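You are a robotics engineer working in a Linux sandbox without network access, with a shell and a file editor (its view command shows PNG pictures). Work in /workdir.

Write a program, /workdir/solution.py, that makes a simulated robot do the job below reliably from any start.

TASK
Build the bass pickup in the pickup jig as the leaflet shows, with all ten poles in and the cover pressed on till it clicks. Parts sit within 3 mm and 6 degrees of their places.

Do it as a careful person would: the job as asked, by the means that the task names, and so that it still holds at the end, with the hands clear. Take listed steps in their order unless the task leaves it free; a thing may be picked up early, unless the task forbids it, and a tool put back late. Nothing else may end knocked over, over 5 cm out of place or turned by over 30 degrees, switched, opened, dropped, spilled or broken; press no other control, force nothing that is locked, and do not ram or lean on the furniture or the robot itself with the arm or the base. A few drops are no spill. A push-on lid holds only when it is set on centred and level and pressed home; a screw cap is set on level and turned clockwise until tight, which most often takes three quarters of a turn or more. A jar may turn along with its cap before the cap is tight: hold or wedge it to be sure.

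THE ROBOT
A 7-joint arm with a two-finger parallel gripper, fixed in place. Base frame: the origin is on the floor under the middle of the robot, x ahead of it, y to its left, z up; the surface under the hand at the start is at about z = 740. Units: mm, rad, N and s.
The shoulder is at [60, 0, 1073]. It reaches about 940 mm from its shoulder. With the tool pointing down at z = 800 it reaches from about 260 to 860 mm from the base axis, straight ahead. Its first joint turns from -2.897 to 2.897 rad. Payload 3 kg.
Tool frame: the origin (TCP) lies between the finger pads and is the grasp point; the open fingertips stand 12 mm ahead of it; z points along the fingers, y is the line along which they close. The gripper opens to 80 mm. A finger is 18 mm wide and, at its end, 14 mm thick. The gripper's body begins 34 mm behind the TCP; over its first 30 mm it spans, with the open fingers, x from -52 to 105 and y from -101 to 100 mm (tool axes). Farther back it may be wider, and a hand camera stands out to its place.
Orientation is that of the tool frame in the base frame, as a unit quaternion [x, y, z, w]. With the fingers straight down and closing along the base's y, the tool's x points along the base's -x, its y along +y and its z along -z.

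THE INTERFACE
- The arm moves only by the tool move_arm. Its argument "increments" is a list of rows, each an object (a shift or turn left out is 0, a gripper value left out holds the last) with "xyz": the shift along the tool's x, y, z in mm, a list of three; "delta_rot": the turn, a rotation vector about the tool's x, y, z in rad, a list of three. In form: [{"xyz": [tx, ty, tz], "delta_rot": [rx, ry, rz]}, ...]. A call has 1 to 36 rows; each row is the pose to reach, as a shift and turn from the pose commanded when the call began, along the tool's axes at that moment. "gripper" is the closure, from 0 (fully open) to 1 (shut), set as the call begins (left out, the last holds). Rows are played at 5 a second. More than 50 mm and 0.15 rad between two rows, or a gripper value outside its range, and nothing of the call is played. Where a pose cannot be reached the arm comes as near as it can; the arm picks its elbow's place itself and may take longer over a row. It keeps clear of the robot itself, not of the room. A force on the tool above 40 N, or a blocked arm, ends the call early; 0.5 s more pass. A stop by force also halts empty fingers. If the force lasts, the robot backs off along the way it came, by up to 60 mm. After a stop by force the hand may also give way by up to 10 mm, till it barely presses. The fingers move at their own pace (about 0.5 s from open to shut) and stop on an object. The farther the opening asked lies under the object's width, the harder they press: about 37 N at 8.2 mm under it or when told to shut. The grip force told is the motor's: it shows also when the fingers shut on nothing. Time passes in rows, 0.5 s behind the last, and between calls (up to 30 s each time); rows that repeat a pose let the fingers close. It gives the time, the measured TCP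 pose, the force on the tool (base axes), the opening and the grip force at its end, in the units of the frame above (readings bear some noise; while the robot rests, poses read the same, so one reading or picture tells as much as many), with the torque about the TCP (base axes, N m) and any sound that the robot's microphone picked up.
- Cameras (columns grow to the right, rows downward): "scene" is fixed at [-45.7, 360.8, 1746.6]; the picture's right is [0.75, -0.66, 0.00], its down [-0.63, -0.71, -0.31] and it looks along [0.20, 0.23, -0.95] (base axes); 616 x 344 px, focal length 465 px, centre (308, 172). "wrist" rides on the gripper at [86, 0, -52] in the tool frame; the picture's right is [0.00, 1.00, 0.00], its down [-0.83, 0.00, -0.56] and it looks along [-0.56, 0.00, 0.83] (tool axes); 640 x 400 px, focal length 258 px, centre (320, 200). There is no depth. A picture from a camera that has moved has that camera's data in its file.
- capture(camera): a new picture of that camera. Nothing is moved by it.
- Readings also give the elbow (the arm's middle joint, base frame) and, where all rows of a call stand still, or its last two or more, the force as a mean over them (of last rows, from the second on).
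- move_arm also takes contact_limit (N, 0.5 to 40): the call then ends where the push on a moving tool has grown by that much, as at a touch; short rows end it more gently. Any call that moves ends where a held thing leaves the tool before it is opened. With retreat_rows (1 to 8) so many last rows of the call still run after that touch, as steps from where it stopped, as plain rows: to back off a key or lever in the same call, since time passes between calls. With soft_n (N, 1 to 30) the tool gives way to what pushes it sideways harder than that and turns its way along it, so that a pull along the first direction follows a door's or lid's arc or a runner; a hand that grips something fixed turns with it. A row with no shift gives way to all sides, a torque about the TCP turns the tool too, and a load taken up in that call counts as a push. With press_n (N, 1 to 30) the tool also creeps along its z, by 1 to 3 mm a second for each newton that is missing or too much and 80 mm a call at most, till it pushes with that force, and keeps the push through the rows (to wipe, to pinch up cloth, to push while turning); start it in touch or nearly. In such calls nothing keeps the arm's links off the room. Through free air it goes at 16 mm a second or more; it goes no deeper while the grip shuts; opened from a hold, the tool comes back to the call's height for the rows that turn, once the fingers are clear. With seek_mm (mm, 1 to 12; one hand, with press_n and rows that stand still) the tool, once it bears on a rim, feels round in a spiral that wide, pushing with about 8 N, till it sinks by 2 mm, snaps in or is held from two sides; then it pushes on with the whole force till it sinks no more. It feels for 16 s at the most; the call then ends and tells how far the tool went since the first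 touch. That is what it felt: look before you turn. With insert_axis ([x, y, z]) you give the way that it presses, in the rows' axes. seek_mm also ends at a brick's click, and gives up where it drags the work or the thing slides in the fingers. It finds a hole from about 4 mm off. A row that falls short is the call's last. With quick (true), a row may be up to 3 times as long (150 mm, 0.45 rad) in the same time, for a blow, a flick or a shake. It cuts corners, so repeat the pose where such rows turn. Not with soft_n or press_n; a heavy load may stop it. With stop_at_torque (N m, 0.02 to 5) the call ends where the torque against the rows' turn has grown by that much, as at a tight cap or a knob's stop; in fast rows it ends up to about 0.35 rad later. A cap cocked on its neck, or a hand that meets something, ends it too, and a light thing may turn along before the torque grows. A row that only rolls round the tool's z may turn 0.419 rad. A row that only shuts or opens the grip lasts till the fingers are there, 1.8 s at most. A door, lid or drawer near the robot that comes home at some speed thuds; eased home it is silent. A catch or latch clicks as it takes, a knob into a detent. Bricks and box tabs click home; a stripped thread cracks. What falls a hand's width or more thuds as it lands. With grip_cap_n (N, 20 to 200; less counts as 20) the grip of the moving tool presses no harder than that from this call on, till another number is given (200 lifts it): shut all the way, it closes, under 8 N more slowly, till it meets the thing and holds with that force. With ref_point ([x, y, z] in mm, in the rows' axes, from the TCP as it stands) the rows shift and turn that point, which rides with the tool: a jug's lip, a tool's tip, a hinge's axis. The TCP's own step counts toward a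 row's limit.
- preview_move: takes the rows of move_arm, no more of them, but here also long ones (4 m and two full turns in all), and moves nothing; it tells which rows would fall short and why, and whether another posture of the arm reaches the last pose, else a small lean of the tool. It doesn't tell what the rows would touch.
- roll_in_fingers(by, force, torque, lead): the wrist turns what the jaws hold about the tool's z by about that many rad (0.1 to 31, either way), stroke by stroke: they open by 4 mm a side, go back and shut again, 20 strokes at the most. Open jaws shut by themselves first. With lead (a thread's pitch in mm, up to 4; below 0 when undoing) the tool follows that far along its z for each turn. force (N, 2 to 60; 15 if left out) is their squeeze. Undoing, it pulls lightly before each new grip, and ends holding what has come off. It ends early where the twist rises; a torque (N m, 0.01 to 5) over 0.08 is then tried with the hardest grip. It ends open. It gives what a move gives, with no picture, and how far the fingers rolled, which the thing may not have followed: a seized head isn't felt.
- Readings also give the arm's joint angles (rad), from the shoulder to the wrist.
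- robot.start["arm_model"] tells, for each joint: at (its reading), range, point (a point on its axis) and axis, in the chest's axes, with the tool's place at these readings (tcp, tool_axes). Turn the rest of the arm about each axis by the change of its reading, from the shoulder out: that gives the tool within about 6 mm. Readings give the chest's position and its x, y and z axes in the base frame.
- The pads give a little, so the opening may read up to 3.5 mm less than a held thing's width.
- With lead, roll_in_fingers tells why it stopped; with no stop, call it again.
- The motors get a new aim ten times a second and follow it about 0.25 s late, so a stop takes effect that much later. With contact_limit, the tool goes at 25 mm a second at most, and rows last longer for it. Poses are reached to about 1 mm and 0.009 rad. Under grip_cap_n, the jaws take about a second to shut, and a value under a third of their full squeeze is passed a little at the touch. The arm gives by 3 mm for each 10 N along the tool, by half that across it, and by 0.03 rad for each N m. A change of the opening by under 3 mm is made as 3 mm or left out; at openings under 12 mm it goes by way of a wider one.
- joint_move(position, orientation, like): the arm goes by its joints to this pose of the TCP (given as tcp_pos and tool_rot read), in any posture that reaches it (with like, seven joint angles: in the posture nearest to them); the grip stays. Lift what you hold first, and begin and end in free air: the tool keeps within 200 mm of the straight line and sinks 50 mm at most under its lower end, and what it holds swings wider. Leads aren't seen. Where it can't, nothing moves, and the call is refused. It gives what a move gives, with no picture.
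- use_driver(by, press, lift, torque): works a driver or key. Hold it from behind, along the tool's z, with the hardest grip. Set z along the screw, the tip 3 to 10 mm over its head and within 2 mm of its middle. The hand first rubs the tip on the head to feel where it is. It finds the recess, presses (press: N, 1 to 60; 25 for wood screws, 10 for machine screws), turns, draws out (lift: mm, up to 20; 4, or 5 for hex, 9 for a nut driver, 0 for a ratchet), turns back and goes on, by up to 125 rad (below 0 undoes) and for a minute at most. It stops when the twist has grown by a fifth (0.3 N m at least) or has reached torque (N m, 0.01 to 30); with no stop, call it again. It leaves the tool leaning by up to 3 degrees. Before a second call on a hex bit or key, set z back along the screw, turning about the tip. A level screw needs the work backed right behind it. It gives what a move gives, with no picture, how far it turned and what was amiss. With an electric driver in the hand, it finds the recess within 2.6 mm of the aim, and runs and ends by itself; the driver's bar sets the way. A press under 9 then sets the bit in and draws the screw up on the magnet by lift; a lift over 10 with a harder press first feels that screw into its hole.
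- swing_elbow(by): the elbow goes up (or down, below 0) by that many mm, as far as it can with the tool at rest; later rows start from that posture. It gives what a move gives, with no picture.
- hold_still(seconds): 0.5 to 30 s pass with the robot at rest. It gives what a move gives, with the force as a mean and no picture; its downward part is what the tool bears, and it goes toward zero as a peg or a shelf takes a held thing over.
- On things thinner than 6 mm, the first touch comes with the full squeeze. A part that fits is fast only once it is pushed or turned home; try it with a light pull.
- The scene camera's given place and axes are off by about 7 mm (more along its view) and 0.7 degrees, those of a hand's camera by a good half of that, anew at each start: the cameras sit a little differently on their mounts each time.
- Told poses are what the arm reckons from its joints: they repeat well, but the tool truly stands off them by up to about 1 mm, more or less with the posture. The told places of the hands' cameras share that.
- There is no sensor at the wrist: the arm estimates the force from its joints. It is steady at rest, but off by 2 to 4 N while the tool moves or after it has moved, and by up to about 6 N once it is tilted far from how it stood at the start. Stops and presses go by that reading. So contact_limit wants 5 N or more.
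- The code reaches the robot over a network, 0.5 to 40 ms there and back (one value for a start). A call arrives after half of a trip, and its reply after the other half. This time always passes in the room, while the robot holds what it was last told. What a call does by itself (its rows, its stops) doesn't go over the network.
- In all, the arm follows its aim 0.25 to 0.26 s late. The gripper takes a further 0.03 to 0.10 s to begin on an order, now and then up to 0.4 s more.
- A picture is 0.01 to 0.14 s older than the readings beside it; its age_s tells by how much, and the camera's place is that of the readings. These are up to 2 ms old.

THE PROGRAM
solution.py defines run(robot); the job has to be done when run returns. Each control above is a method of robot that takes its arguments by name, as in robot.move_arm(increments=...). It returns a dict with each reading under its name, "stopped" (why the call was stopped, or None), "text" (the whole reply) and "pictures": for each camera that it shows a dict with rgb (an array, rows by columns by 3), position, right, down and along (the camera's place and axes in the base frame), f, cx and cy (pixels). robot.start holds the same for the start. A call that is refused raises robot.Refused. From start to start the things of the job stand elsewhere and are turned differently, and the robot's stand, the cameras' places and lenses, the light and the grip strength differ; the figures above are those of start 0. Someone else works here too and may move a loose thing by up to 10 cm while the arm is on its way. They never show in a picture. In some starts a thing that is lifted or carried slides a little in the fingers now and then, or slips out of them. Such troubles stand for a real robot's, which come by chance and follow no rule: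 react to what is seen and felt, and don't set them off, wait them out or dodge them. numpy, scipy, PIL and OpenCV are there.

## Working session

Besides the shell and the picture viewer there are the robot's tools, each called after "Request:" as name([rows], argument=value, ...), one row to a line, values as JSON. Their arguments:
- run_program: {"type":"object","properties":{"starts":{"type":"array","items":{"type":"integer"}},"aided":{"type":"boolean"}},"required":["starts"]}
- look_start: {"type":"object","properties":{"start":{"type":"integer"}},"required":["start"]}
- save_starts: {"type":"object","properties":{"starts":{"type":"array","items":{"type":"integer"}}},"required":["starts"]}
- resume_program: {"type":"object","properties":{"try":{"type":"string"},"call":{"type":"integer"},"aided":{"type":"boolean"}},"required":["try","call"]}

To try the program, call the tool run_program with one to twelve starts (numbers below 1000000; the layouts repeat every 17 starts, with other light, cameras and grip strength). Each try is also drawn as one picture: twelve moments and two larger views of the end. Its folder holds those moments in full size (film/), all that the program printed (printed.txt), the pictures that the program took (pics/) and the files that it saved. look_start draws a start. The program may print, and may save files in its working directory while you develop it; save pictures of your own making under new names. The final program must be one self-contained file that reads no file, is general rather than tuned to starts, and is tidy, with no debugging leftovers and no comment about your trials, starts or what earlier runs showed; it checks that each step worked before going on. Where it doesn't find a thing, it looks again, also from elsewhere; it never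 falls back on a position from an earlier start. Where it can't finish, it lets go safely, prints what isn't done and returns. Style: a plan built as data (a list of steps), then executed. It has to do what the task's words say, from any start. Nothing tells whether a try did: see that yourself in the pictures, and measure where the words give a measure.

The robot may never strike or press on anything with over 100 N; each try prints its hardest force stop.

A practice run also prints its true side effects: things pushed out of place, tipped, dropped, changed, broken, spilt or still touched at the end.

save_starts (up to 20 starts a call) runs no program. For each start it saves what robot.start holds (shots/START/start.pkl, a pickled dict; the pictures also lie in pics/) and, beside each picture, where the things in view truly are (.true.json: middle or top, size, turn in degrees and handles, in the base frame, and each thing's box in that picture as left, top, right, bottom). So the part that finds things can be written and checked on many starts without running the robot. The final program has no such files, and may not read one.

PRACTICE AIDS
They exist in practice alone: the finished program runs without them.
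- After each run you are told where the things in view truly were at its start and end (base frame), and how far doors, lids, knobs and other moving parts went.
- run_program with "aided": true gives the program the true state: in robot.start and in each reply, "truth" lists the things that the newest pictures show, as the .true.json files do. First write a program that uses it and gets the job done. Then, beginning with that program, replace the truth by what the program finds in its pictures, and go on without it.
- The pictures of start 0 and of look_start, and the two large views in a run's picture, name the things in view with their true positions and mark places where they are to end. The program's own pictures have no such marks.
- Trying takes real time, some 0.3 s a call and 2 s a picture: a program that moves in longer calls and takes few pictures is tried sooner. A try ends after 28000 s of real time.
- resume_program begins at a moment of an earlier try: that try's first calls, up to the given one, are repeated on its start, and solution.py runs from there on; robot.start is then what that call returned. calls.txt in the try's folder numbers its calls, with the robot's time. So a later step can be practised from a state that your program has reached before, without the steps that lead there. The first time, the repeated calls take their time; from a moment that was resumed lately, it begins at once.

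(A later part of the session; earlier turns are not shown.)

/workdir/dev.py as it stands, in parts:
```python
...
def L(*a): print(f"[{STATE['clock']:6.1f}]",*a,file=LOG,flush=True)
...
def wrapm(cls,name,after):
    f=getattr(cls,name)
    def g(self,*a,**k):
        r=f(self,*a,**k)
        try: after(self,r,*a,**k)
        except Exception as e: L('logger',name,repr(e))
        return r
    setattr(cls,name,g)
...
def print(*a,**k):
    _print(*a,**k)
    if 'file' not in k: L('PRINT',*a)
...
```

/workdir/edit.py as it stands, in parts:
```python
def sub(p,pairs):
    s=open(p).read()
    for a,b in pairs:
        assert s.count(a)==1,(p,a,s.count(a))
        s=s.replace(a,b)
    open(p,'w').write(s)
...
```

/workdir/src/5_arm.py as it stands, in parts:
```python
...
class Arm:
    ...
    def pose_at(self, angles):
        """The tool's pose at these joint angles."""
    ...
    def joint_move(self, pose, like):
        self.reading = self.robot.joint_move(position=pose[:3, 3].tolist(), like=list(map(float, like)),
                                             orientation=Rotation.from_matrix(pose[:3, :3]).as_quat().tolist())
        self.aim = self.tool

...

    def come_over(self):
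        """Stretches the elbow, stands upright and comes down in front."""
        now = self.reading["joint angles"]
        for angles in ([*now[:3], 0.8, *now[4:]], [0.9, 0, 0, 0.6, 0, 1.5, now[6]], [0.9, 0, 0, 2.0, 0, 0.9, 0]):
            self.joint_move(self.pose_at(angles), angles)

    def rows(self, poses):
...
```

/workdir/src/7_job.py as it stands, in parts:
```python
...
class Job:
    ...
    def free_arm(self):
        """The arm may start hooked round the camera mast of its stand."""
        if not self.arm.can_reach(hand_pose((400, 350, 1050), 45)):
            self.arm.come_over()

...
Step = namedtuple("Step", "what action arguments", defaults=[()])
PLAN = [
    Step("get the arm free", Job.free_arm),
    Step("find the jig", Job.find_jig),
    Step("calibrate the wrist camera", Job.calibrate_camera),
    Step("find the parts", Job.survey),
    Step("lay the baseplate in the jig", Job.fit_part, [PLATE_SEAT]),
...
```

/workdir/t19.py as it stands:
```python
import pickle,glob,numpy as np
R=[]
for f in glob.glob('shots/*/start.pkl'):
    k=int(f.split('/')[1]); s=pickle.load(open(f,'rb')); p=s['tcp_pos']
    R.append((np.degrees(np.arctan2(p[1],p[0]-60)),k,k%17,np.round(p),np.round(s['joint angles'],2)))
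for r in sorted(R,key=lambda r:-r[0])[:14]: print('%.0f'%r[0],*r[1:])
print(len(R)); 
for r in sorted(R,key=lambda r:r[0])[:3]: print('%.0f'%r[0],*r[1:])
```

Request:
run_program(starts=[549,634,561,519,536,527], aided=true)

```text
start 549: the program ran to its end; ended at 205 s after 108 calls; force stops 0; side effects: none; picture: runs/036_start549/film.png
truly, at the start (base frame, mm): green baseplate middle [-20.0, 737.0, 758.0], turned 2.0 degrees; wound bass coil middle [-150.0, 784.0, 747.0], turned 171.0 degrees; wound bass coil middle [-143.0, 660.0, 747.0], turned -95.0 degrees; pole piece middle [10.0, 793.0, 750.0], turned 172.0 degrees; pole piece middle [299.0, 543.0, 750.0], turned -159.0 degrees; pole piece middle [23.0, 514.0, 750.0], turned -49.0 degrees; pole piece middle [71.0, 546.0, 750.0], turned 26.0 degrees; pole piece middle [338.0, 532.0, 750.0], turned 90.0 degrees; pole piece middle [203.0, 787.0, 750.0], turned -170.0 degrees; pole piece middle [-32.0, 525.0, 750.0], turned -106.0 degrees; pole piece middle [61.0, 668.0, 750.0], turned 67.0 degrees; black bass cover middle [110.0, 754.0, 749.0], turned -1.0 degrees
truly, at the end (base frame, mm): green baseplate middle [-20.0, 737.0, 758.0], turned 2.0 degrees; wound bass coil middle [-150.0, 784.0, 747.0], turned 171.0 degrees; wound bass coil middle [-143.0, 660.0, 747.0], turned -95.0 degrees; pole piece middle [338.0, 532.0, 750.0], turned 90.0 degrees; black bass cover middle [110.0, 754.0, 749.0], turned -1.0 degrees; control pot middle [392.0, 626.0, 757.0], turned -35.0 degrees; drilled pole block middle [237.0, 669.0, 749.0], turned -10.0 degrees; control pot middle [457.0, 560.0, 757.0], turned 20.0 degrees; control pot middle [454.0, 692.0, 757.0], turned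 60.0 degrees; control plate middle [620.0, 720.0, 755.0], turned 0.0 degrees; plate rest middle [620.0, 720.0, 747.0], turned 0.0 degrees; baseplate rest middle [-20.0, 737.0, 747.0], turned 2.0 degrees; bass pickup leaflet middle [66.0, 921.0, 873.0], turned 0.0 degrees; control plate leaflet middle [620.0, 919.0, 873.0], turned 0.0 degrees
found 22 [ 1.38  0.71 -0.2   1.8  -0.55  0.56 -1.44]
The pickup is built and its cover has clicked.

start 634: the program ran to its end; ended at 193 s after 118 calls; force stops 0; side effects: none; picture: runs/036_start634/film.png
truly, at the start (base frame, mm): green baseplate middle [-20.0, 737.0, 758.0], turned 2.0 degrees; wound bass coil middle [-150.0, 784.0, 747.0], turned 171.0 degrees; wound bass coil middle [-143.0, 660.0, 747.0], turned -95.0 degrees; pole piece middle [10.0, 793.0, 750.0], turned 172.0 degrees; pole piece middle [299.0, 543.0, 750.0], turned -159.0 degrees; pole piece middle [23.0, 514.0, 750.0], turned -49.0 degrees; pole piece middle [71.0, 546.0, 750.0], turned 26.0 degrees; pole piece middle [338.0, 532.0, 750.0], turned 90.0 degrees; pole piece middle [203.0, 787.0, 750.0], turned -170.0 degrees; pole piece middle [-32.0, 525.0, 750.0], turned -106.0 degrees; pole piece middle [151.0, 555.0, 750.0], turned -169.0 degrees; pole piece middle [61.0, 668.0, 750.0], turned 67.0 degrees; black bass cover middle [110.0, 754.0, 749.0], turned -1.0 degrees
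truly, at the end (base frame, mm): green baseplate middle [-20.0, 737.0, 758.0], turned 2.0 degrees; wound bass coil middle [-150.0, 784.0, 747.0], turned 171.0 degrees; wound bass coil middle [-143.0, 660.0, 747.0], turned -95.0 degrees; pole piece middle [338.0, 532.0, 750.0], turned 90.0 degrees; black bass cover middle [110.0, 754.0, 749.0], turned -1.0 degrees; control pot middle [392.0, 626.0, 757.0], turned -35.0 degrees; drilled pole block middle [237.0, 669.0, 749.0], turned -10.0 degrees; control pot middle [457.0, 560.0, 757.0], turned 20.0 degrees; control pot middle [454.0, 692.0, 757.0], turned 60.0 degrees; control plate middle [620.0, 720.0, 755.0], turned 0.0 degrees; plate rest middle [620.0, 720.0, 747.0], turned 0.0 degrees; baseplate rest middle [-20.0, 737.0, 747.0], turned 2.0 degrees; bass pickup leaflet middle [66.0, 921.0, 873.0], turned 0.0 degrees; control plate leaflet middle [620.0, 919.0, 873.0], turned 0.0 degrees
found 25 [ 1.38  0.71 -0.21  1.8  -0.54  0.55 -1.45]
The pickup is built and its cover has clicked.

start 561: the program ran to its end; ended at 232 s after 124 calls; force stops 0; side effects: none; picture: runs/036_start561/film.png
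truly, at the start (base frame, mm): green baseplate middle [44.0, 745.0, 758.0], turned 11.0 degrees; wound bass coil middle [-93.0, 620.0, 747.0], turned -169.0 degrees; wound bass coil middle [44.0, 496.0, 747.0], turned 131.0 degrees; pole piece middle [197.0, 590.0, 750.0], turned -144.0 degrees; pole piece middle [175.0, 777.0, 750.0], turned 4.0 degrees; pole piece middle [204.0, 795.0, 750.0], turned -154.0 degrees; pole piece middle [2.0, 589.0, 750.0], turned -165.0 degrees; pole piece middle [180.0, 542.0, 750.0], turned 141.0 degrees; pole piece middle [370.0, 518.0, 750.0], turned -46.0 degrees; pole piece middle [221.0, 490.0, 750.0], turned -42.0 degrees; pole piece middle [285.0, 531.0, 750.0], turned -153.0 degrees; pole piece middle [228.0, 616.0, 750.0], turned -14.0 degrees; black bass cover middle [362.0, 767.0, 749.0], turned 176.0 degrees
truly, at the end (base frame, mm): green baseplate middle [44.0, 745.0, 758.0], turned 11.0 degrees; wound bass coil middle [-93.0, 620.0, 747.0], turned -169.0 degrees; wound bass coil middle [44.0, 496.0, 747.0], turned 131.0 degrees; black bass cover middle [362.0, 767.0, 749.0], turned 176.0 degrees
found 23 [ 1.41  1.03  1.27  2.24 -1.19  1.06  1.09]
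The pickup is built and its cover has clicked.

start 519: the program ran to its end; ended at 194 s after 103 calls; force stops 0; side effects: none; picture: runs/036_start519/film.png
truly, at the start (base frame, mm): green baseplate middle [151.0, 750.0, 758.0], turned -11.0 degrees; wound bass coil middle [-41.0, 543.0, 747.0], turned 84.0 degrees; wound bass coil middle [-206.0, 624.0, 747.0], turned -58.0 degrees; pole piece middle [370.0, 722.0, 750.0], turned -54.0 degrees; pole piece middle [9.0, 611.0, 750.0], turned -53.0 degrees; pole piece middle [28.0, 661.0, 750.0], turned -127.0 degrees; pole piece middle [191.0, 502.0, 750.0], turned -146.0 degrees; pole piece middle [371.0, 524.0, 750.0], turned 147.0 degrees; pole piece middle [304.0, 745.0, 750.0], turned -19.0 degrees; pole piece middle [16.0, 534.0, 750.0], turned -82.0 degrees; pole piece middle [210.0, 549.0, 750.0], turned 45.0 degrees; black bass cover middle [93.0, 444.0, 749.0], turned 4.0 degrees
truly, at the end (base frame, mm): green baseplate middle [151.0, 750.0, 758.0], turned -11.0 degrees; wound bass coil middle [-41.0, 543.0, 747.0], turned 84.0 degrees; wound bass coil middle [-206.0, 624.0, 747.0], turned -58.0 degrees; pole piece middle [370.0, 722.0, 750.0], turned -54.0 degrees; pole piece middle [388.0, 614.0, 750.0], turned -89.0 degrees; black bass cover middle [93.0, 444.0, 749.0], turned 4.0 degrees; control pot middle [442.0, 626.0, 757.0], turned -35.0 degrees; control pot middle [504.0, 692.0, 757.0], turned 60.0 degrees; control pot middle [507.0, 560.0, 757.0], turned 20.0 degrees; drilled pole block middle [280.0, 630.0, 749.0], turned 0.0 degrees; control plate middle [670.0, 720.0, 755.0], turned 0.0 degrees; plate rest middle [670.0, 720.0, 747.0], turned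 0.0 degrees; baseplate rest middle [151.0, 750.0, 747.0], turned -11.0 degrees; control plate leaflet middle [670.0, 919.0, 873.0], turned 0.0 degrees; bass pickup leaflet middle [102.0, 907.0, 873.0], turned 0.0 degrees
get the arm free: it found no way there; nothing moved
found 19 [ 1.13  1.04 -0.12  1.06  0.02  1.19 -0.51]
The pickup is built and its cover has clicked.

start 536: the program ran to its end; ended at 196 s after 99 calls; force stops 0; side effects: none; picture: runs/036_start536/film.png
truly, at the start (base frame, mm): green baseplate middle [152.0, 750.0, 758.0], turned -11.0 degrees; wound bass coil middle [-41.0, 543.0, 747.0], turned 84.0 degrees; wound bass coil middle [-206.0, 624.0, 747.0], turned -59.0 degrees; pole piece middle [9.0, 611.0, 750.0], turned -53.0 degrees; pole piece middle [28.0, 661.0, 750.0], turned -127.0 degrees; pole piece middle [191.0, 502.0, 750.0], turned -146.0 degrees; pole piece middle [371.0, 524.0, 750.0], turned 147.0 degrees; pole piece middle [223.0, 600.0, 750.0], turned 163.0 degrees; pole piece middle [304.0, 745.0, 750.0], turned -19.0 degrees; pole piece middle [16.0, 534.0, 750.0], turned -82.0 degrees; pole piece middle [210.0, 549.0, 750.0], turned 45.0 degrees; black bass cover middle [94.0, 444.0, 749.0], turned 4.0 degrees
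truly, at the end (base frame, mm): green baseplate middle [152.0, 750.0, 758.0], turned -11.0 degrees; wound bass coil middle [-41.0, 543.0, 747.0], turned 84.0 degrees; wound bass coil middle [-206.0, 624.0, 747.0], turned -59.0 degrees; pole piece middle [370.0, 722.0, 750.0], turned -54.0 degrees; pole piece middle [388.0, 614.0, 750.0], turned -89.0 degrees; pole piece middle [371.0, 524.0, 750.0], turned 147.0 degrees; black bass cover middle [94.0, 444.0, 749.0], turned 4.0 degrees; control pot middle [442.0, 626.0, 757.0], turned -35.0 degrees; control pot middle [505.0, 692.0, 757.0], turned 60.0 degrees; control pot middle [507.0, 560.0, 757.0], turned 20.0 degrees; drilled pole block middle [280.0, 630.0, 749.0], turned 0.0 degrees; control plate middle [670.0, 720.0, 755.0], turned 0.0 degrees; plate rest middle [670.0, 720.0, 747.0], turned 0.0 degrees; baseplate rest middle [152.0, 750.0, 747.0], turned -11.0 degrees; control plate leaflet middle [670.0, 918.0, 873.0], turned 0.0 degrees; bass pickup leaflet middle [102.0, 907.0, 873.0], turned 0.0 degrees
found 23 [ 1.13  1.05 -0.11  1.06  0.02  1.19 -0.51]
The pickup is built and its cover has clicked.

start 527: the program ran to its end; ended at 174 s after 91 calls; force stops 0; side effects: none; picture: runs/036_start527/film.png
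truly, at the start (base frame, mm): green baseplate middle [44.0, 745.0, 758.0], turned 11.0 degrees; wound bass coil middle [-93.0, 620.0, 747.0], turned -169.0 degrees; wound bass coil middle [44.0, 496.0, 747.0], turned 131.0 degrees; pole piece middle [197.0, 590.0, 750.0], turned -144.0 degrees; pole piece middle [175.0, 777.0, 750.0], turned 4.0 degrees; pole piece middle [204.0, 795.0, 750.0], turned -154.0 degrees; pole piece middle [2.0, 589.0, 750.0], turned -165.0 degrees; pole piece middle [180.0, 542.0, 750.0], turned 141.0 degrees; pole piece middle [370.0, 518.0, 750.0], turned -46.0 degrees; pole piece middle [221.0, 490.0, 750.0], turned -42.0 degrees; pole piece middle [285.0, 531.0, 750.0], turned -153.0 degrees; pole piece middle [228.0, 616.0, 750.0], turned -14.0 degrees; pole piece middle [371.0, 660.0, 750.0], turned -103.0 degrees; black bass cover middle [362.0, 767.0, 749.0], turned 176.0 degrees; baseplate rest middle [44.0, 745.0, 747.0], turned 11.0 degrees; drilled pole block middle [280.0, 630.0, 749.0], turned 0.0 degrees
truly, at the end (base frame, mm): green baseplate middle [44.0, 745.0, 758.0], turned 11.0 degrees; wound bass coil middle [44.0, 496.0, 747.0], turned 131.0 degrees; pole piece middle [204.0, 795.0, 750.0], turned -154.0 degrees; pole piece middle [180.0, 542.0, 750.0], turned 141.0 degrees; pole piece middle [221.0, 490.0, 750.0], turned -42.0 degrees; black bass cover middle [362.0, 767.0, 749.0], turned 176.0 degrees; control pot middle [507.0, 560.0, 757.0], turned 20.0 degrees; control pot middle [505.0, 692.0, 757.0], turned 60.0 degrees; control pot middle [442.0, 626.0, 757.0], turned -35.0 degrees; control plate middle [670.0, 720.0, 755.0], turned 0.0 degrees; plate rest middle [670.0, 720.0, 747.0], turned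 0.0 degrees; knob board middle [870.0, 630.0, 752.0], turned 0.0 degrees; control plate leaflet middle [670.0, 918.0, 873.0], turned 0.0 degrees
found 23 [ 0.98  1.04 -0.23  1.1   0.24  0.93 -0.06]
The pickup is built and its cover has clicked.
```

```bash
cd /workdir; for s in 549 634 561 519 536 527; do echo == $s; grep -h "JM\|MEETS\|STEP\|PRINT\|body\|UNTWIST\|blocked" runs/036_start$s/log.txt | cut -c1-210; done
```

```text
== 549
[   0.0] STEP get the arm free [ 1.  -0.8  1.1  2.3  0.8  1.3  1.7]
[   0.0]   JM [ 1.   -0.83  1.16  0.8   0.73  1.33  1.75] [-582.4, -80.4, 1568.9] None
[   0.0]   JM [ 0.8  -0.01  0.1   0.62  0.    1.49  1.74] [342.5, 355.2, 1724.0] None
[   0.0]   JM [ 0.74 -0.    0.16  2.    0.    0.89 -0.  ] [433.6, 470.5, 1124.1] None
[   0.0] STEP find the jig [ 0.7 -0.   0.2  2.   0.   0.9 -0. ]
[  14.3] STEP calibrate the wrist camera [ 1.1  0.3  0.5  1.7 -0.2  1.5  0.1]
[  37.7] STEP far survey [ 0.7  0.8  0.9  2.  -0.8  0.8 -2.4]
[ 123.3]   JM [ 1.54  0.27  0.05  2.07 -0.01  0.8   0.03] [49.6, 584.2, 940.0] None
[ 123.3]   UNTWIST [ 1.54  0.27  0.05  2.07 -0.01  0.8   0.03] clock: 126.0 tcp_pos: [49.6, 584.2, 940.0] tool_rot: [-0.706, 0.708, 0.001, -0.001] ft_force: [0.7, 
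[ 142.7]   JM [ 1.53  0.27  0.06  2.07 -0.02  0.8   0.04] [49.9, 584.6, 939.3] None
[ 142.7]   UNTWIST [ 1.53  0.27  0.06  2.07 -0.02  0.8   0.04] clock: 145.9 tcp_pos: [49.9, 584.6, 939.3] tool_rot: [-0.705, 0.71, 0.001, -0.001] ft_force: [0.3, -
[ 204.9] PRINT found 22 [ 1.38  0.71 -0.2   1.8  -0.55  0.56 -1.44]
[ 204.9] PRINT The pickup is built and its cover has clicked.
== 634
[   0.0] STEP get the arm free [ 0.9 -0.7  1.2  2.5  0.7  1.1  1.7]
[   0.0]   JM [ 0.92 -0.65  1.25  0.79  0.68  1.07  1.68] [-555.0, 17.7, 1670.2] None
[   0.0]   JM [ 0.71  0.02  0.19  0.56 -0.01  1.52  1.67] [343.2, 355.8, 1724.3] None
[   0.0]   JM [ 0.66 -0.    0.24  2.    0.    0.89  0.  ] [433.7, 471.0, 1124.0] None
[   0.0] STEP find the jig [ 0.7 -0.   0.2  2.   0.   0.9  0. ]
[  16.6] STEP calibrate the wrist camera [ 1.1  0.4  0.6  1.6 -0.2  1.5  0.1]
[  39.6] STEP far survey [ 0.7  0.8  1.   2.  -0.9  0.9 -2.4]
[ 131.0]   JM [ 1.54  0.27  0.05  2.07 -0.01  0.8   0.03] [50.7, 585.2, 940.0] None
[ 131.0]   UNTWIST [ 1.54  0.27  0.05  2.07 -0.01  0.8   0.03] clock: 134.1 tcp_pos: [50.7, 585.2, 940.0] tool_rot: [-0.705, 0.709, 0.001, -0.001] ft_force: [-0.7,
[ 193.5] PRINT found 25 [ 1.38  0.71 -0.21  1.8  -0.54  0.55 -1.45]
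[ 193.5] PRINT The pickup is built and its cover has clicked.
== 561
[   0.0] STEP get the arm free [ 0.9 -0.7  1.1  2.4  0.7  1.2  1.6]
[   0.0]   JM [ 0.94 -0.72  1.09  0.8   0.66  1.2   1.61] [-529.8, 23.0, 1663.8] None
[   0.0]   JM [ 0.75 -0.01  0.15  0.61  0.01  1.5   1.6 ] [342.8, 355.1, 1724.1] None
[   0.0]   JM [ 0.7 -0.   0.2  2.   0.   0.9 -0. ] [433.7, 470.5, 1123.8] None
[   0.0] STEP find the jig [ 0.7 -0.   0.2  2.   0.   0.9 -0. ]
[  13.9] STEP calibrate the wrist camera [ 1.   0.3  0.5  1.7 -0.2  1.4  0.1]
[  36.7] STEP far survey [ 0.6  0.7  0.9  2.  -0.8  0.8 -2.5]
[ 150.7]   JM [ 1.46  0.27  0.04  2.07 -0.01  0.8  -0.05] [100.4, 584.5, 940.4] None
[ 150.7]   UNTWIST [ 1.46  0.27  0.04  2.07 -0.01  0.8  -0.05] clock: 154.1 tcp_pos: [100.4, 584.5, 940.4] tool_rot: [-0.705, 0.71, 0.001, 0.0] ft_force: [-0.3, 0.
[ 232.5] PRINT found 23 [ 1.41  1.03  1.27  2.24 -1.19  1.06  1.09]
[ 232.5] PRINT The pickup is built and its cover has clicked.
== 519
[   0.0] STEP get the arm free [ 0.9 -0.7  1.1  2.4  0.7  1.2  1.6]
[   0.0] PRINT get the arm free: it found no way there; nothing moved
[   1.2]   JM [ 0.93 -0.71  1.07  0.8   0.62  1.24  1.61] [-514.5, 46.2, 1666.8] None
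[   1.2]   JM [ 0.74  0.01  0.16  0.59 -0.    1.51  1.6 ] [341.7, 353.7, 1725.5] None
[   1.2]   JM [ 0.68 -0.    0.21  2.    0.    0.89  0.  ] [433.5, 470.5, 1124.6] None
[   1.2] STEP find the jig [ 0.7 -0.   0.2  2.   0.   0.9  0. ]
[  15.1] STEP calibrate the wrist camera [ 1.   0.3  0.5  1.7 -0.1  1.4  0.1]
[  40.5] STEP far survey [ 0.6  0.8  0.9  2.  -0.8  0.8 -2.5]
[ 125.5]   JM [ 1.45  0.28  0.05  2.06 -0.02  0.8  -0.05] [99.7, 585.2, 939.8] None
[ 125.5]   UNTWIST [ 1.45  0.28  0.05  2.06 -0.02  0.8  -0.05] clock: 128.9 tcp_pos: [99.7, 585.2, 939.8] tool_rot: [-0.707, 0.707, -0.001, 0.0] ft_force: [0.5, -1
[ 194.3] PRINT found 19 [ 1.13  1.04 -0.12  1.06  0.02  1.19 -0.51]
[ 194.3] PRINT The pickup is built and its cover has clicked.
== 536
[   0.0] STEP get the arm free [ 0.9 -0.8  0.9  2.4  0.6  1.3  1.5]
[   0.0]   JM [ 0.95 -0.8   0.93  0.79  0.61  1.32  1.5 ] [-491.4, 17.5, 1672.0] None
[   0.0]   JM [0.75 0.   0.15 0.59 0.   1.5  1.5 ] [340.9, 355.2, 1724.9] None
[   0.0]   JM [ 0.7   0.    0.2   2.    0.01  0.91 -0.01] [433.5, 470.6, 1125.1] None
[   0.0] STEP find the jig [ 0.7  0.   0.2  2.   0.   0.9 -0. ]
[  17.8] STEP calibrate the wrist camera [ 1.   0.3  0.5  1.7 -0.1  1.4  0.1]
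[  41.0] STEP far survey [ 0.6  0.8  0.9  2.  -0.8  0.8 -2.5]
[ 132.0]   JM [ 1.45  0.28  0.06  2.06 -0.02  0.8  -0.05] [100.1, 584.7, 940.0] None
[ 132.0]   UNTWIST [ 1.45  0.28  0.06  2.06 -0.02  0.8  -0.05] clock: 135.5 tcp_pos: [100.1, 584.7, 940.0] tool_rot: [-0.706, 0.708, 0.0, -0.001] ft_force: [-3.2, 
[ 195.8] PRINT found 23 [ 1.13  1.05 -0.11  1.06  0.02  1.19 -0.51]
[ 195.8] PRINT The pickup is built and its cover has clicked.
== 527
[   0.0] STEP get the arm free [ 1.  -0.4  0.7  2.6  0.4  0.9  1.5]
[   0.0] STEP find the jig [ 1.  -0.4  0.7  2.6  0.4  0.9  1.5]
[   5.8] STEP calibrate the wrist camera [ 0.9  0.4  0.6  1.7 -0.2  1.5  0.1]
[  28.8] STEP far survey [ 0.6  0.8  1.   2.  -0.9  0.9 -2.5]
[ 110.2]   JM [ 1.45  0.27  0.06  2.07 -0.02  0.8  -0.06] [100.6, 584.3, 940.4] None
[ 110.2]   UNTWIST [ 1.45  0.27  0.06  2.07 -0.02  0.8  -0.06] clock: 113.7 tcp_pos: [100.6, 584.3, 940.4] tool_rot: [0.708, -0.706, -0.001, 0.0] ft_force: [-1.4, 
[ 173.6] PRINT found 23 [ 0.98  1.04 -0.23  1.1   0.24  0.93 -0.06]
[ 173.6] PRINT The pickup is built and its cover has clicked.
```

```bash
cd /workdir; for s in 549 634 519; do grep -h "  survey" runs/036_start$s/log.txt | cut -c1-900; done; cat src/4_bench.py
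```

```text
[ 204.9]   survey [('pole ', 237, 668, 739), ('basep', -20, 737, 753), ('basep', -20, 738, 751), ('basep', -22, 740, 745), ('basep', -20, 735, 756), ('basep', -19, 734, 760), ('basep', -18, 732, 765), ('basep', -18, 730, 768), ('coil', -143, 660, 739), ('coil', -150, 784, 739), ('cover', 110, 754, 739), ('cover', 109, 748, 748), ('pole', 71, 545, 749), ('pole', 151, 554, 749), ('pole', 22, 513, 749), ('pole', 299, 542, 749), ('pole', -32, 525, 749), ('pole', 338, 531, 749), ('pole', 61, 666, 749), ('pole', 259, 755, 749), ('pole', 9, 792, 749), ('pole', 202, 785, 749)]
[ 193.5]   survey [('pole ', 238, 669, 740), ('basep', -19, 737, 754), ('basep', -19, 738, 752), ('basep', -19, 740, 747), ('basep', -21, 741, 745), ('basep', -19, 736, 756), ('basep', -20, 736, 758), ('basep', -18, 735, 760), ('basep', -17, 733, 763), ('basep', -17, 733, 766), ('basep', -15, 731, 770), ('coil', -142, 661, 740), ('coil', -150, 785, 740), ('cover', 111, 754, 740), ('cover', 107, 748, 751), ('pole', 72, 546, 750), ('pole', 152, 555, 750), ('pole', 24, 514, 750), ('pole', 300, 543, 750), ('pole', 339, 532, 750), ('pole', 62, 668, 750), ('pole', -31, 525, 750), ('pole', 261, 756, 750), ('pole', 204, 786, 750), ('pole', 11, 792, 750)]
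[ 194.3]   survey [('pole ', 280, 630, 740), ('basep', 152, 750, 754), ('basep', 152, 751, 747), ('basep', 151, 748, 756), ('basep', 150, 745, 763), ('basep', 151, 745, 762), ('coil', -206, 624, 740), ('coil', -41, 543, 740), ('cover', 94, 444, 740), ('pole', 223, 600, 750), ('pole', 9, 611, 750), ('pole', 388, 614, 750), ('pole', 28, 660, 750), ('pole', 210, 549, 750), ('pole', 16, 534, 750), ('pole', 191, 502, 750), ('pole', 371, 523, 750), ('pole', 370, 721, 750), ('pole', 304, 744, 750)]
# ---------------------------------------------------------------------------- the work place

class Thing:
    """A shape at a pose."""

    def __init__(self, shape, pose):
        self.shape, self.pose = shape, pose

    @property
    def body(self):
        return apply(self.pose, self.shape.body)

    def distance(self, points):
        """How far the points are outside the thing, taken as a cylinder or a box; below 0 inside it."""
        local, half_height = apply(inv(self.pose), points), self.shape.height / 2
        if self.shape is POLE:
            radial = np.linalg.norm(local[..., :2], axis=-1)
            over = np.stack([radial - POLE_RADIUS, np.abs(local[..., 2]) - half_height], -1)
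        else:
            over = np.abs(local - [0, 0, half_height]) - [*self.shape.half, half_height]
        return np.linalg.norm(np.maximum(over, 0), axis=-1) + np.minimum(over.max(axis=-1), 0)


def lying(pose):
    return 45 < tilt(pose) < 135


def greyness(layer, wood):
    """0 for the bench's wood, about 1 for steel or paper, below 0 for darker wood."""
    return (wood[1] + wood[2] - layer[..., 1] - layer[..., 2]) / 0.86


def spot_poles(pictures, grid, z, wood, things, glossy):
    """The poles on a surface at height z, as (score, pose).

    Only what faces up on a pole looks grey: a disc if it stands, a bar if it lies. Other grey
    nearby counts against it, but a single neighbour only so much. Glossy things are left out.
    """
    x, y = np.meshgrid(*[np.arange(-16, 16.1, grid.cell)] * 2)
    found = []
    for level, yaws in ((POLE_LENGTH, [None]), (1.4 * POLE_RADIUS, range(0, 180, 12))):
        taller = [thing.body for thing in things if thing.body[:, 2].max() > grid.pose[2, 3] + z + level]
        layer = grid.mosaic(pictures, z + level, taller)
        grey = greyness(layer, wood) * (layer[..., 1] > wood[1] - 0.9)
        grey = np.maximum(cv2.GaussianBlur(grey, (0, 0), 0.8 / grid.cell), 0)
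        grey[grid.footprint([thing.body for thing in glossy], 3) > 0] = 0
        around = grey * (grid.footprint([thing.body for thing in things if thing.shape in (POLE, PLATE)], 3) == 0)
        for yaw in yaws:
            if yaw is None:
                outside = np.hypot(x, y) - POLE_RADIUS
                pose = shift(z=z + POLE_LENGTH / 2)
            else:
                along, across, _ = np.abs(apply(turn("z", -yaw), np.dstack([x, y, 0 * x]))).transpose(2, 0, 1)
                outside = np.maximum(along - POLE_LENGTH / 2, across - 0.85 * POLE_RADIUS)
                pose = shift(z=z + POLE_RADIUS) @ turn("z", yaw) @ turn("y", 90)
            core, ring = np.uint8(outside < -2.2), np.uint8(np.abs(outside - 3.2) < 0.6)
            background = np.minimum(cv2.dilate(around, ring), 0.15 + 1.3 * cv2.filter2D(around, -1, ring / ring.sum()))
            score = cv2.GaussianBlur(cv2.erode(grey, core) - background, (0, 0), 0.7 / grid.cell)
            for row, column in np.argwhere((score > 0.1) & (score == cv2.dilate(score, np.ones((7, 7), np.uint8)))):
                spot = grid.at(column, row) @ pose
                found.append((float(score[row, column]), spot if lying(spot) else shift(*spot[:3, 3])))
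    best = []
    for score, pose in sorted(found, key=lambda spot: -spot[0]):
        if all(gap(pose, other) > 8.5 for _, other in best):
            best.append((score, pose))
    return best


def calibrate(pictures, jig):
    """The camera's true pose on the hand and the jig's pose, from pictures of the jig from several sides."""
    def sight(index, picture):
        def place(x):
            tool = picture.tool @ shift(*x[12 + 3 * index:15 + 3 * index])
            return inv(tool @ nudge(x[:6]) @ NOMINAL_EYE) @ jig @ nudge(x[6:12])
        return picture, JIG.outlines, picture.open_view(picture.fingers), place

    spread = [4, 4, 4, 0.6, 0.6, 0.6, 8, 8, 5, 0, 0, 3] + [0.1] * 3 * len(pictures)
    change, quality = fit([sight(*item) for item in enumerate(pictures)], spread, (16, 10, 6, 4, 3, 2, 2))
    if min(share for share, _ in quality) < 0.55:
        raise Trouble("the pictures of the jig don't agree")
    return nudge(change[:6]) @ NOMINAL_EYE, jig @ nudge(change[6:12])


class Bench:
    """What is known of the work place: the jig, the parts in it, the loose parts and all else."""

    CLUTTER_HEIGHT, LEAFLET_HEIGHT, LEAFLET_LEAN = 36, 280, np.radians(28)
    PARTS = {BLOCK: 1, PLATE: 1, COIL: 2, FALLEN_COIL: 2, COVER: 1, POLE: 10}

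    def __init__(self, jig):
        self.jig, self.level, self.back = Thing(JIG, jig), jig[2, 3], heading(jig[:, 1])
        self.fixed = [self.jig] + [Thing(STOP, jig @ shift(45.2 * i, 20.7 * j)) for i, j in CORNERS]
        self.built, self.loose, self.rest, self.no_poles, self.maybe_poles = {}, [], [], [], []
        self.grid = self.wood = self.off_clutter = self.leaflet_foot = None

    @property
    def things(self):
        return self.fixed + self.rest + list(self.built.values()) + self.loose

    def every(self, shape):
        return [thing for thing in self.things if thing.shape.name == shape.name]

    def parts(self, shape):
        return [thing for thing in self.every(shape) if thing in self.loose]

    def missing(self, shape):
        return self.PARTS[shape] - len(self.every(shape))

    def survey(self, pictures, half_x, half_y):
        """Finds all that lies loose within a rectangle about the jig."""
        self.grid = Grid(self.jig.pose, half_x, half_y, 1)
        coarse = Grid(self.jig.pose, half_x, half_y, 2.5)
        self.wood = np.median(coarse.mosaic(pictures, 0), axis=(0, 1))
        self.loose = []
        for shape in (BLOCK, PLATE, COIL, FALLEN_COIL, COVER):
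            self.find_parts(shape, pictures, coarse)
        for plate in self.parts(PLATE):
            if not self.rest and abs(plate.pose[2, 3] - self.level - RAIL.height) < 3:
                foot = shift(*plate.pose[:2, 3], self.level) @ turn("z", heading(plate.pose[:, 0]))
                self.rest = [Thing(RAIL, foot @ shift(-36)), Thing(RAIL, foot @ shift(36)), Thing(TIE, foot)]
        self.find_poles(pictures)
        self.map_clutter(pictures)

    def find_parts(self, shape, pictures, grid):
        """Looks for the missing parts of a shape: level on the bench or the rest, then askew on other things."""
        level, askew = ((5, 5, 0, 0, 0, 5), [0]), ((5, 5, 3, 4, 3, 5), [0, -12, 12])
        heights = [(RAIL.height, level)] * (shape is PLATE) + [(0, level)] + [(z, askew) for z in (16, 7, 25, 34)]
        for z, (spread, slopes) in heights:
            if not self.missing(shape):
                return
            guesses = [guess @ nudge([x, 0, shape.height, roll, pitch, 0]) @ shift(z=-shape.height)
                       for _, guess in match(shape, pictures, grid, 3 * self.PARTS[shape], z)
                       for x, roll, pitch in product(HOLES[1:-1] if shape is COIL else [0], slopes, slopes)]
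            found = [measure(shape.outlines, guess, pictures, spread, radii=(9, 6, 4, 3, 3)) for guess in guesses]
            for pose, share in sorted(found, key=by_share, reverse=True):
                middle = apply(pose, [0, 0, shape.height / 2])
                taken = any(thing.distance(middle) < 0 for thing in [self.jig] + self.every(shape))
                sure = share > 0.75 if shape is FALLEN_COIL else share > 0.65 and self.has_colour(shape, pose, pictures)
                if sure and self.missing(shape) and not taken:
                    self.loose.append(Thing(shape, levelled(pose) if tilt(pose) < 3 else pose))

    def has_colour(self, shape, pose, pictures):
        """Whether the top that is seen at a pose has the shape's colour rather than another part's."""
        seen = np.median(Grid(pose, 26, 9, 2).mosaic(pictures, shape.height), axis=(0, 1)) - self.wood

        def difference(other):
            colour = tones(170 * np.array(other.paint[0][1])) - tones([170] * 3)
            return np.linalg.norm((seen - colour) * [1, 0.6, 0.6])

        return shape is BLOCK or shape is min((PLATE, COIL, COVER), key=difference)

    def find_poles(self, pictures):
        """Looks for the missing poles on the bench and on top of the jig, the block and the coils.

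        Only clear finds on the bench count at once; the others want a closer look.
        """
        bases = [thing for thing in self.things if thing.shape in (JIG, BLOCK, COIL)]
        screws = [self.jig.pose @ shift(74 * i, 39 * j) for i, j in CORNERS]
        glossy = self.parts(PLATE) + self.parts(COVER)
        spots, self.maybe_poles = [], []
        for base in [None] + bases:
            grid = Grid(levelled(base.pose), 100, 65, 1) if base else self.grid
            z = base.shape.height if base else 0
            for score, pose in spot_poles(pictures, grid, z, self.wood, self.things, glossy):
                under = [thing for thing in bases if thing.distance(np.r_[pose[:2, 3], thing.pose[2, 3] + 1]) < 0.5]
                known = screws + [thing.pose for thing in self.things if thing.shape is POLE and not lying(pose)]
                if max(under, key=lambda thing: thing.body[:, 2].max(), default=None) is base:
                    if min(gap(pose, other) for other in known) > 5:
                        spots.append((score - 0.05 * sum(gap(pose, other) < 10 for other in self.no_poles), pose, base))
        for score, pose, base in sorted(spots, key=lambda spot: -spot[0]):
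            if score > 0.45 and not base and all(gap(pose, other) > 10 for other in self.no_poles):
                if self.lacks_pole(pose):
                    self.loose.append(Thing(POLE, pose))
            elif score > 0.18:
                self.maybe_poles.append(Thing(POLE, pose))

    def lacks_pole(self, pose):
        """Whether a pole is still missing that could be at a pose."""
        return self.missing(POLE) > 0 and all(gap(pose, pole.pose) > 8.5 for pole in self.parts(POLE))

    def map_clutter(self, pictures):
        """Maps what is neither bare bench nor a known thing, and the foot of the leaning leaflets."""
        bodies = [thing.body for thing in self.things]
        layer = self.grid.mosaic(pictures, 0)
        paper = ((greyness(layer, self.wood) > 0.3) & (layer[..., 0] > self.wood[0] - 0.5)).astype(np.uint8)
        paper = cv2.morphologyEx(paper, cv2.MORPH_OPEN, np.ones((9, 61), np.uint8))
        paper[self.grid.footprint(bodies, 15) > 0] = 0
        paper[self.grid.ys < 100] = 0
        foot = np.where(paper.any(axis=0), self.grid.ys[paper.argmax(axis=0)], 1000)
        self.leaflet_foot = cv2.erode(foot[None], np.ones((1, 61), np.uint8))[0]
        layer = self.grid.mosaic(pictures, 8, bodies)
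        odd = np.linalg.norm(cv2.GaussianBlur(layer - self.wood, (0, 0), 1.2) * [0.25, 1, 1], axis=2) > 0.3
        odd &= (self.grid.footprint(bodies, 4) == 0) & (self.grid.ys[:, None] < self.leaflet_foot - 8)
        odd = cv2.dilate(cv2.morphologyEx(odd.astype(np.uint8), cv2.MORPH_OPEN, disc(1)), disc(3))
        self.off_clutter = cv2.distanceTransform(1 - odd, cv2.DIST_L2, 5)

    def clearance(self, points, without=()):
        """How near the points come to anything but the bench top itself."""
        middle = points.mean(axis=0)
        reach = np.linalg.norm(points - middle, axis=1).max() + 30
        distances = [thing.distance(points) for thing in self.things if thing not in without
                     and np.linalg.norm(thing.pose[:3, 3] - middle) < reach + sum(thing.shape.half)]
        if self.grid is not None:
            cells, height = self.grid.cells(points), points[:, 2] - self.level
            column, row = np.clip(cells.round().astype(int), 0, np.array(self.off_clutter.shape[::-1]) - 1).T
            behind = cells[:, 1] + self.grid.ys[0] - self.leaflet_foot[column]
            off_leaflet = height * np.sin(self.LEAFLET_LEAN) - behind * np.cos(self.LEAFLET_LEAN)
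            distances.append(np.maximum(off_leaflet, height - self.LEAFLET_HEIGHT))
            distances.append(np.hypot(self.off_clutter[row, column], np.maximum(height - self.CLUTTER_HEIGHT, 0)))
        return np.min(distances, initial=30.0)
```

Request:
save_starts(starts=[514,531,548,565,582,520,537,554,571,588,523,540,557,574,591,526,543,560,577,594])

```text
shots/514: start.pkl, pics/000_scene.true.json, pics/000_wrist.true.json
shots/531: start.pkl, pics/000_scene.true.json, pics/000_wrist.true.json
shots/548: start.pkl, pics/000_scene.true.json, pics/000_wrist.true.json
shots/565: start.pkl, pics/000_scene.true.json, pics/000_wrist.true.json
shots/582: start.pkl, pics/000_scene.true.json, pics/000_wrist.true.json
shots/520: start.pkl, pics/000_scene.true.json, pics/000_wrist.true.json
shots/537: start.pkl, pics/000_scene.true.json, pics/000_wrist.true.json
shots/554: start.pkl, pics/000_scene.true.json, pics/000_wrist.true.json
shots/571: start.pkl, pics/000_scene.true.json, pics/000_wrist.true.json
shots/588: start.pkl, pics/000_scene.true.json, pics/000_wrist.true.json
shots/523: start.pkl, pics/000_scene.true.json, pics/000_wrist.true.json
shots/540: start.pkl, pics/000_scene.true.json, pics/000_wrist.true.json
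shots/557: start.pkl, pics/000_scene.true.json, pics/000_wrist.true.json
shots/574: start.pkl, pics/000_scene.true.json, pics/000_wrist.true.json
shots/591: start.pkl, pics/000_scene.true.json, pics/000_wrist.true.json
shots/526: start.pkl, pics/000_scene.true.json, pics/000_wrist.true.json
shots/543: start.pkl, pics/000_scene.true.json, pics/000_wrist.true.json
shots/560: start.pkl, pics/000_scene.true.json, pics/000_wrist.true.json
shots/577: start.pkl, pics/000_scene.true.json, pics/000_wrist.true.json
shots/594: start.pkl, pics/000_scene.true.json, pics/000_wrist.true.json
```

```bash
cd /workdir; python t19.py; python - <<'EOF'
from edit import sub
sub('src/5_arm.py',[('''        """Stretches the elbow, stands upright and comes down in front."""
        now = self.reading["joint angles"]
        for angles in ([*now[:3], 0.8, *now[4:]], [0.9, 0, 0, 0.6, 0, 1.5, now[6]], [0.9, 0, 0, 2.0, 0, 0.9, 0]):
            self.joint_move(self.pose_at(angles), angles)
''','''        """Stretches the elbow while it turns left by some rad, stands upright and comes down in front."""
        now = self.reading["joint angles"]
        stretched = [now[0] + left, now[1], now[2], 0.8, *now[4:]]
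        for angles in (stretched, [0.9, 0, 0, 0.6, 0, 1.5, now[6]], [0.9, 0, 0, 2.0, 0, 0.9, 0]):
            self.joint_move(self.pose_at(angles), angles)
'''),('def come_over(self):','def come_over(self, left):')])
sub('src/7_job.py',[('self.arm.come_over()','self.arm.come_over(0.1 * ((self.setbacks + 2) % 5))')])
EOF
cat > exp_tw.py <<'EOF'

wrapm(Arm,'joint_move',lambda s,r,p,l:L('  JM',np.array(s.reading['joint angles']),s.reading['tcp_pos'],s.reading['stopped']))
wrapm(Arm,'meets_body',lambda s,r,p:r and L('  MEETS BODY',p[:3,3]))
PLAN[2:]=[Step('end',lambda job:print('test ends',np.array(job.arm.reading['joint angles'])))]
EOF
./build.sh dev.py exp_tw.py
```

```text
134 549 5 [-254.  322. 1072.] [ 0.99 -0.84  1.14  2.33  0.77  1.34  1.74]
126 634 5 [-203.  357. 1004.] [ 0.92 -0.66  1.22  2.46  0.72  1.07  1.67]
123 561 0 [-175.  364. 1049.] [ 0.94 -0.73  1.08  2.42  0.68  1.2   1.61]
123 532 5 [-178.  370. 1011.] [ 0.9  -0.65  1.18  2.46  0.7   1.08  1.62]
122 519 9 [-172.  373. 1070.] [ 0.92 -0.72  1.06  2.38  0.65  1.25  1.61]
118 557 13 [-126.  356. 1090.] [ 0.96 -0.81  0.92  2.44  0.63  1.32  1.51]
116 536 9 [-118.  359. 1090.] [ 0.95 -0.81  0.91  2.45  0.63  1.32  1.49]
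115 4 4 [-182.  523. 1028.] [ 2.22  0.13 -0.23  2.02  0.04  0.99  1.98]
115 10 10 [-144.  441. 1067.] [ 1.74 -0.18  0.26  2.28  0.05  1.04  1.96]
110 9 9 [-100.  430. 1016.] [ 1.4  -0.22  0.52  2.44  0.14  0.9   1.82]
106 587 9 [ -53.  389. 1007.] [ 1.3  -0.4   0.56  2.61  0.27  0.9   1.64]
105 16 16 [-50. 408. 987.] [ 1.29 -0.3   0.55  2.59  0.21  0.83  1.67]
105 577 16 [ -65.  482. 1057.] [ 0.97 -0.19  0.82  2.26  0.17  1.02  1.7 ]
101 582 4 [ -23.  410. 1036.] [ 1.09 -0.44  0.65  2.53  0.31  0.99  1.52]
57
-13 2 2 [ 476.  -94. 1013.] [-0.02 -0.3  -0.2   2.54 -0.08  0.89 -0.16]
-2 11 11 [ 479.  -17. 1064.] [-0.02 -0.38 -0.02  2.49 -0.01  1.03 -0.04]
2 3 3 [ 407.   13. 1008.] [ 0.03 -0.55  0.01  2.78  0.    0.91  0.03]
```

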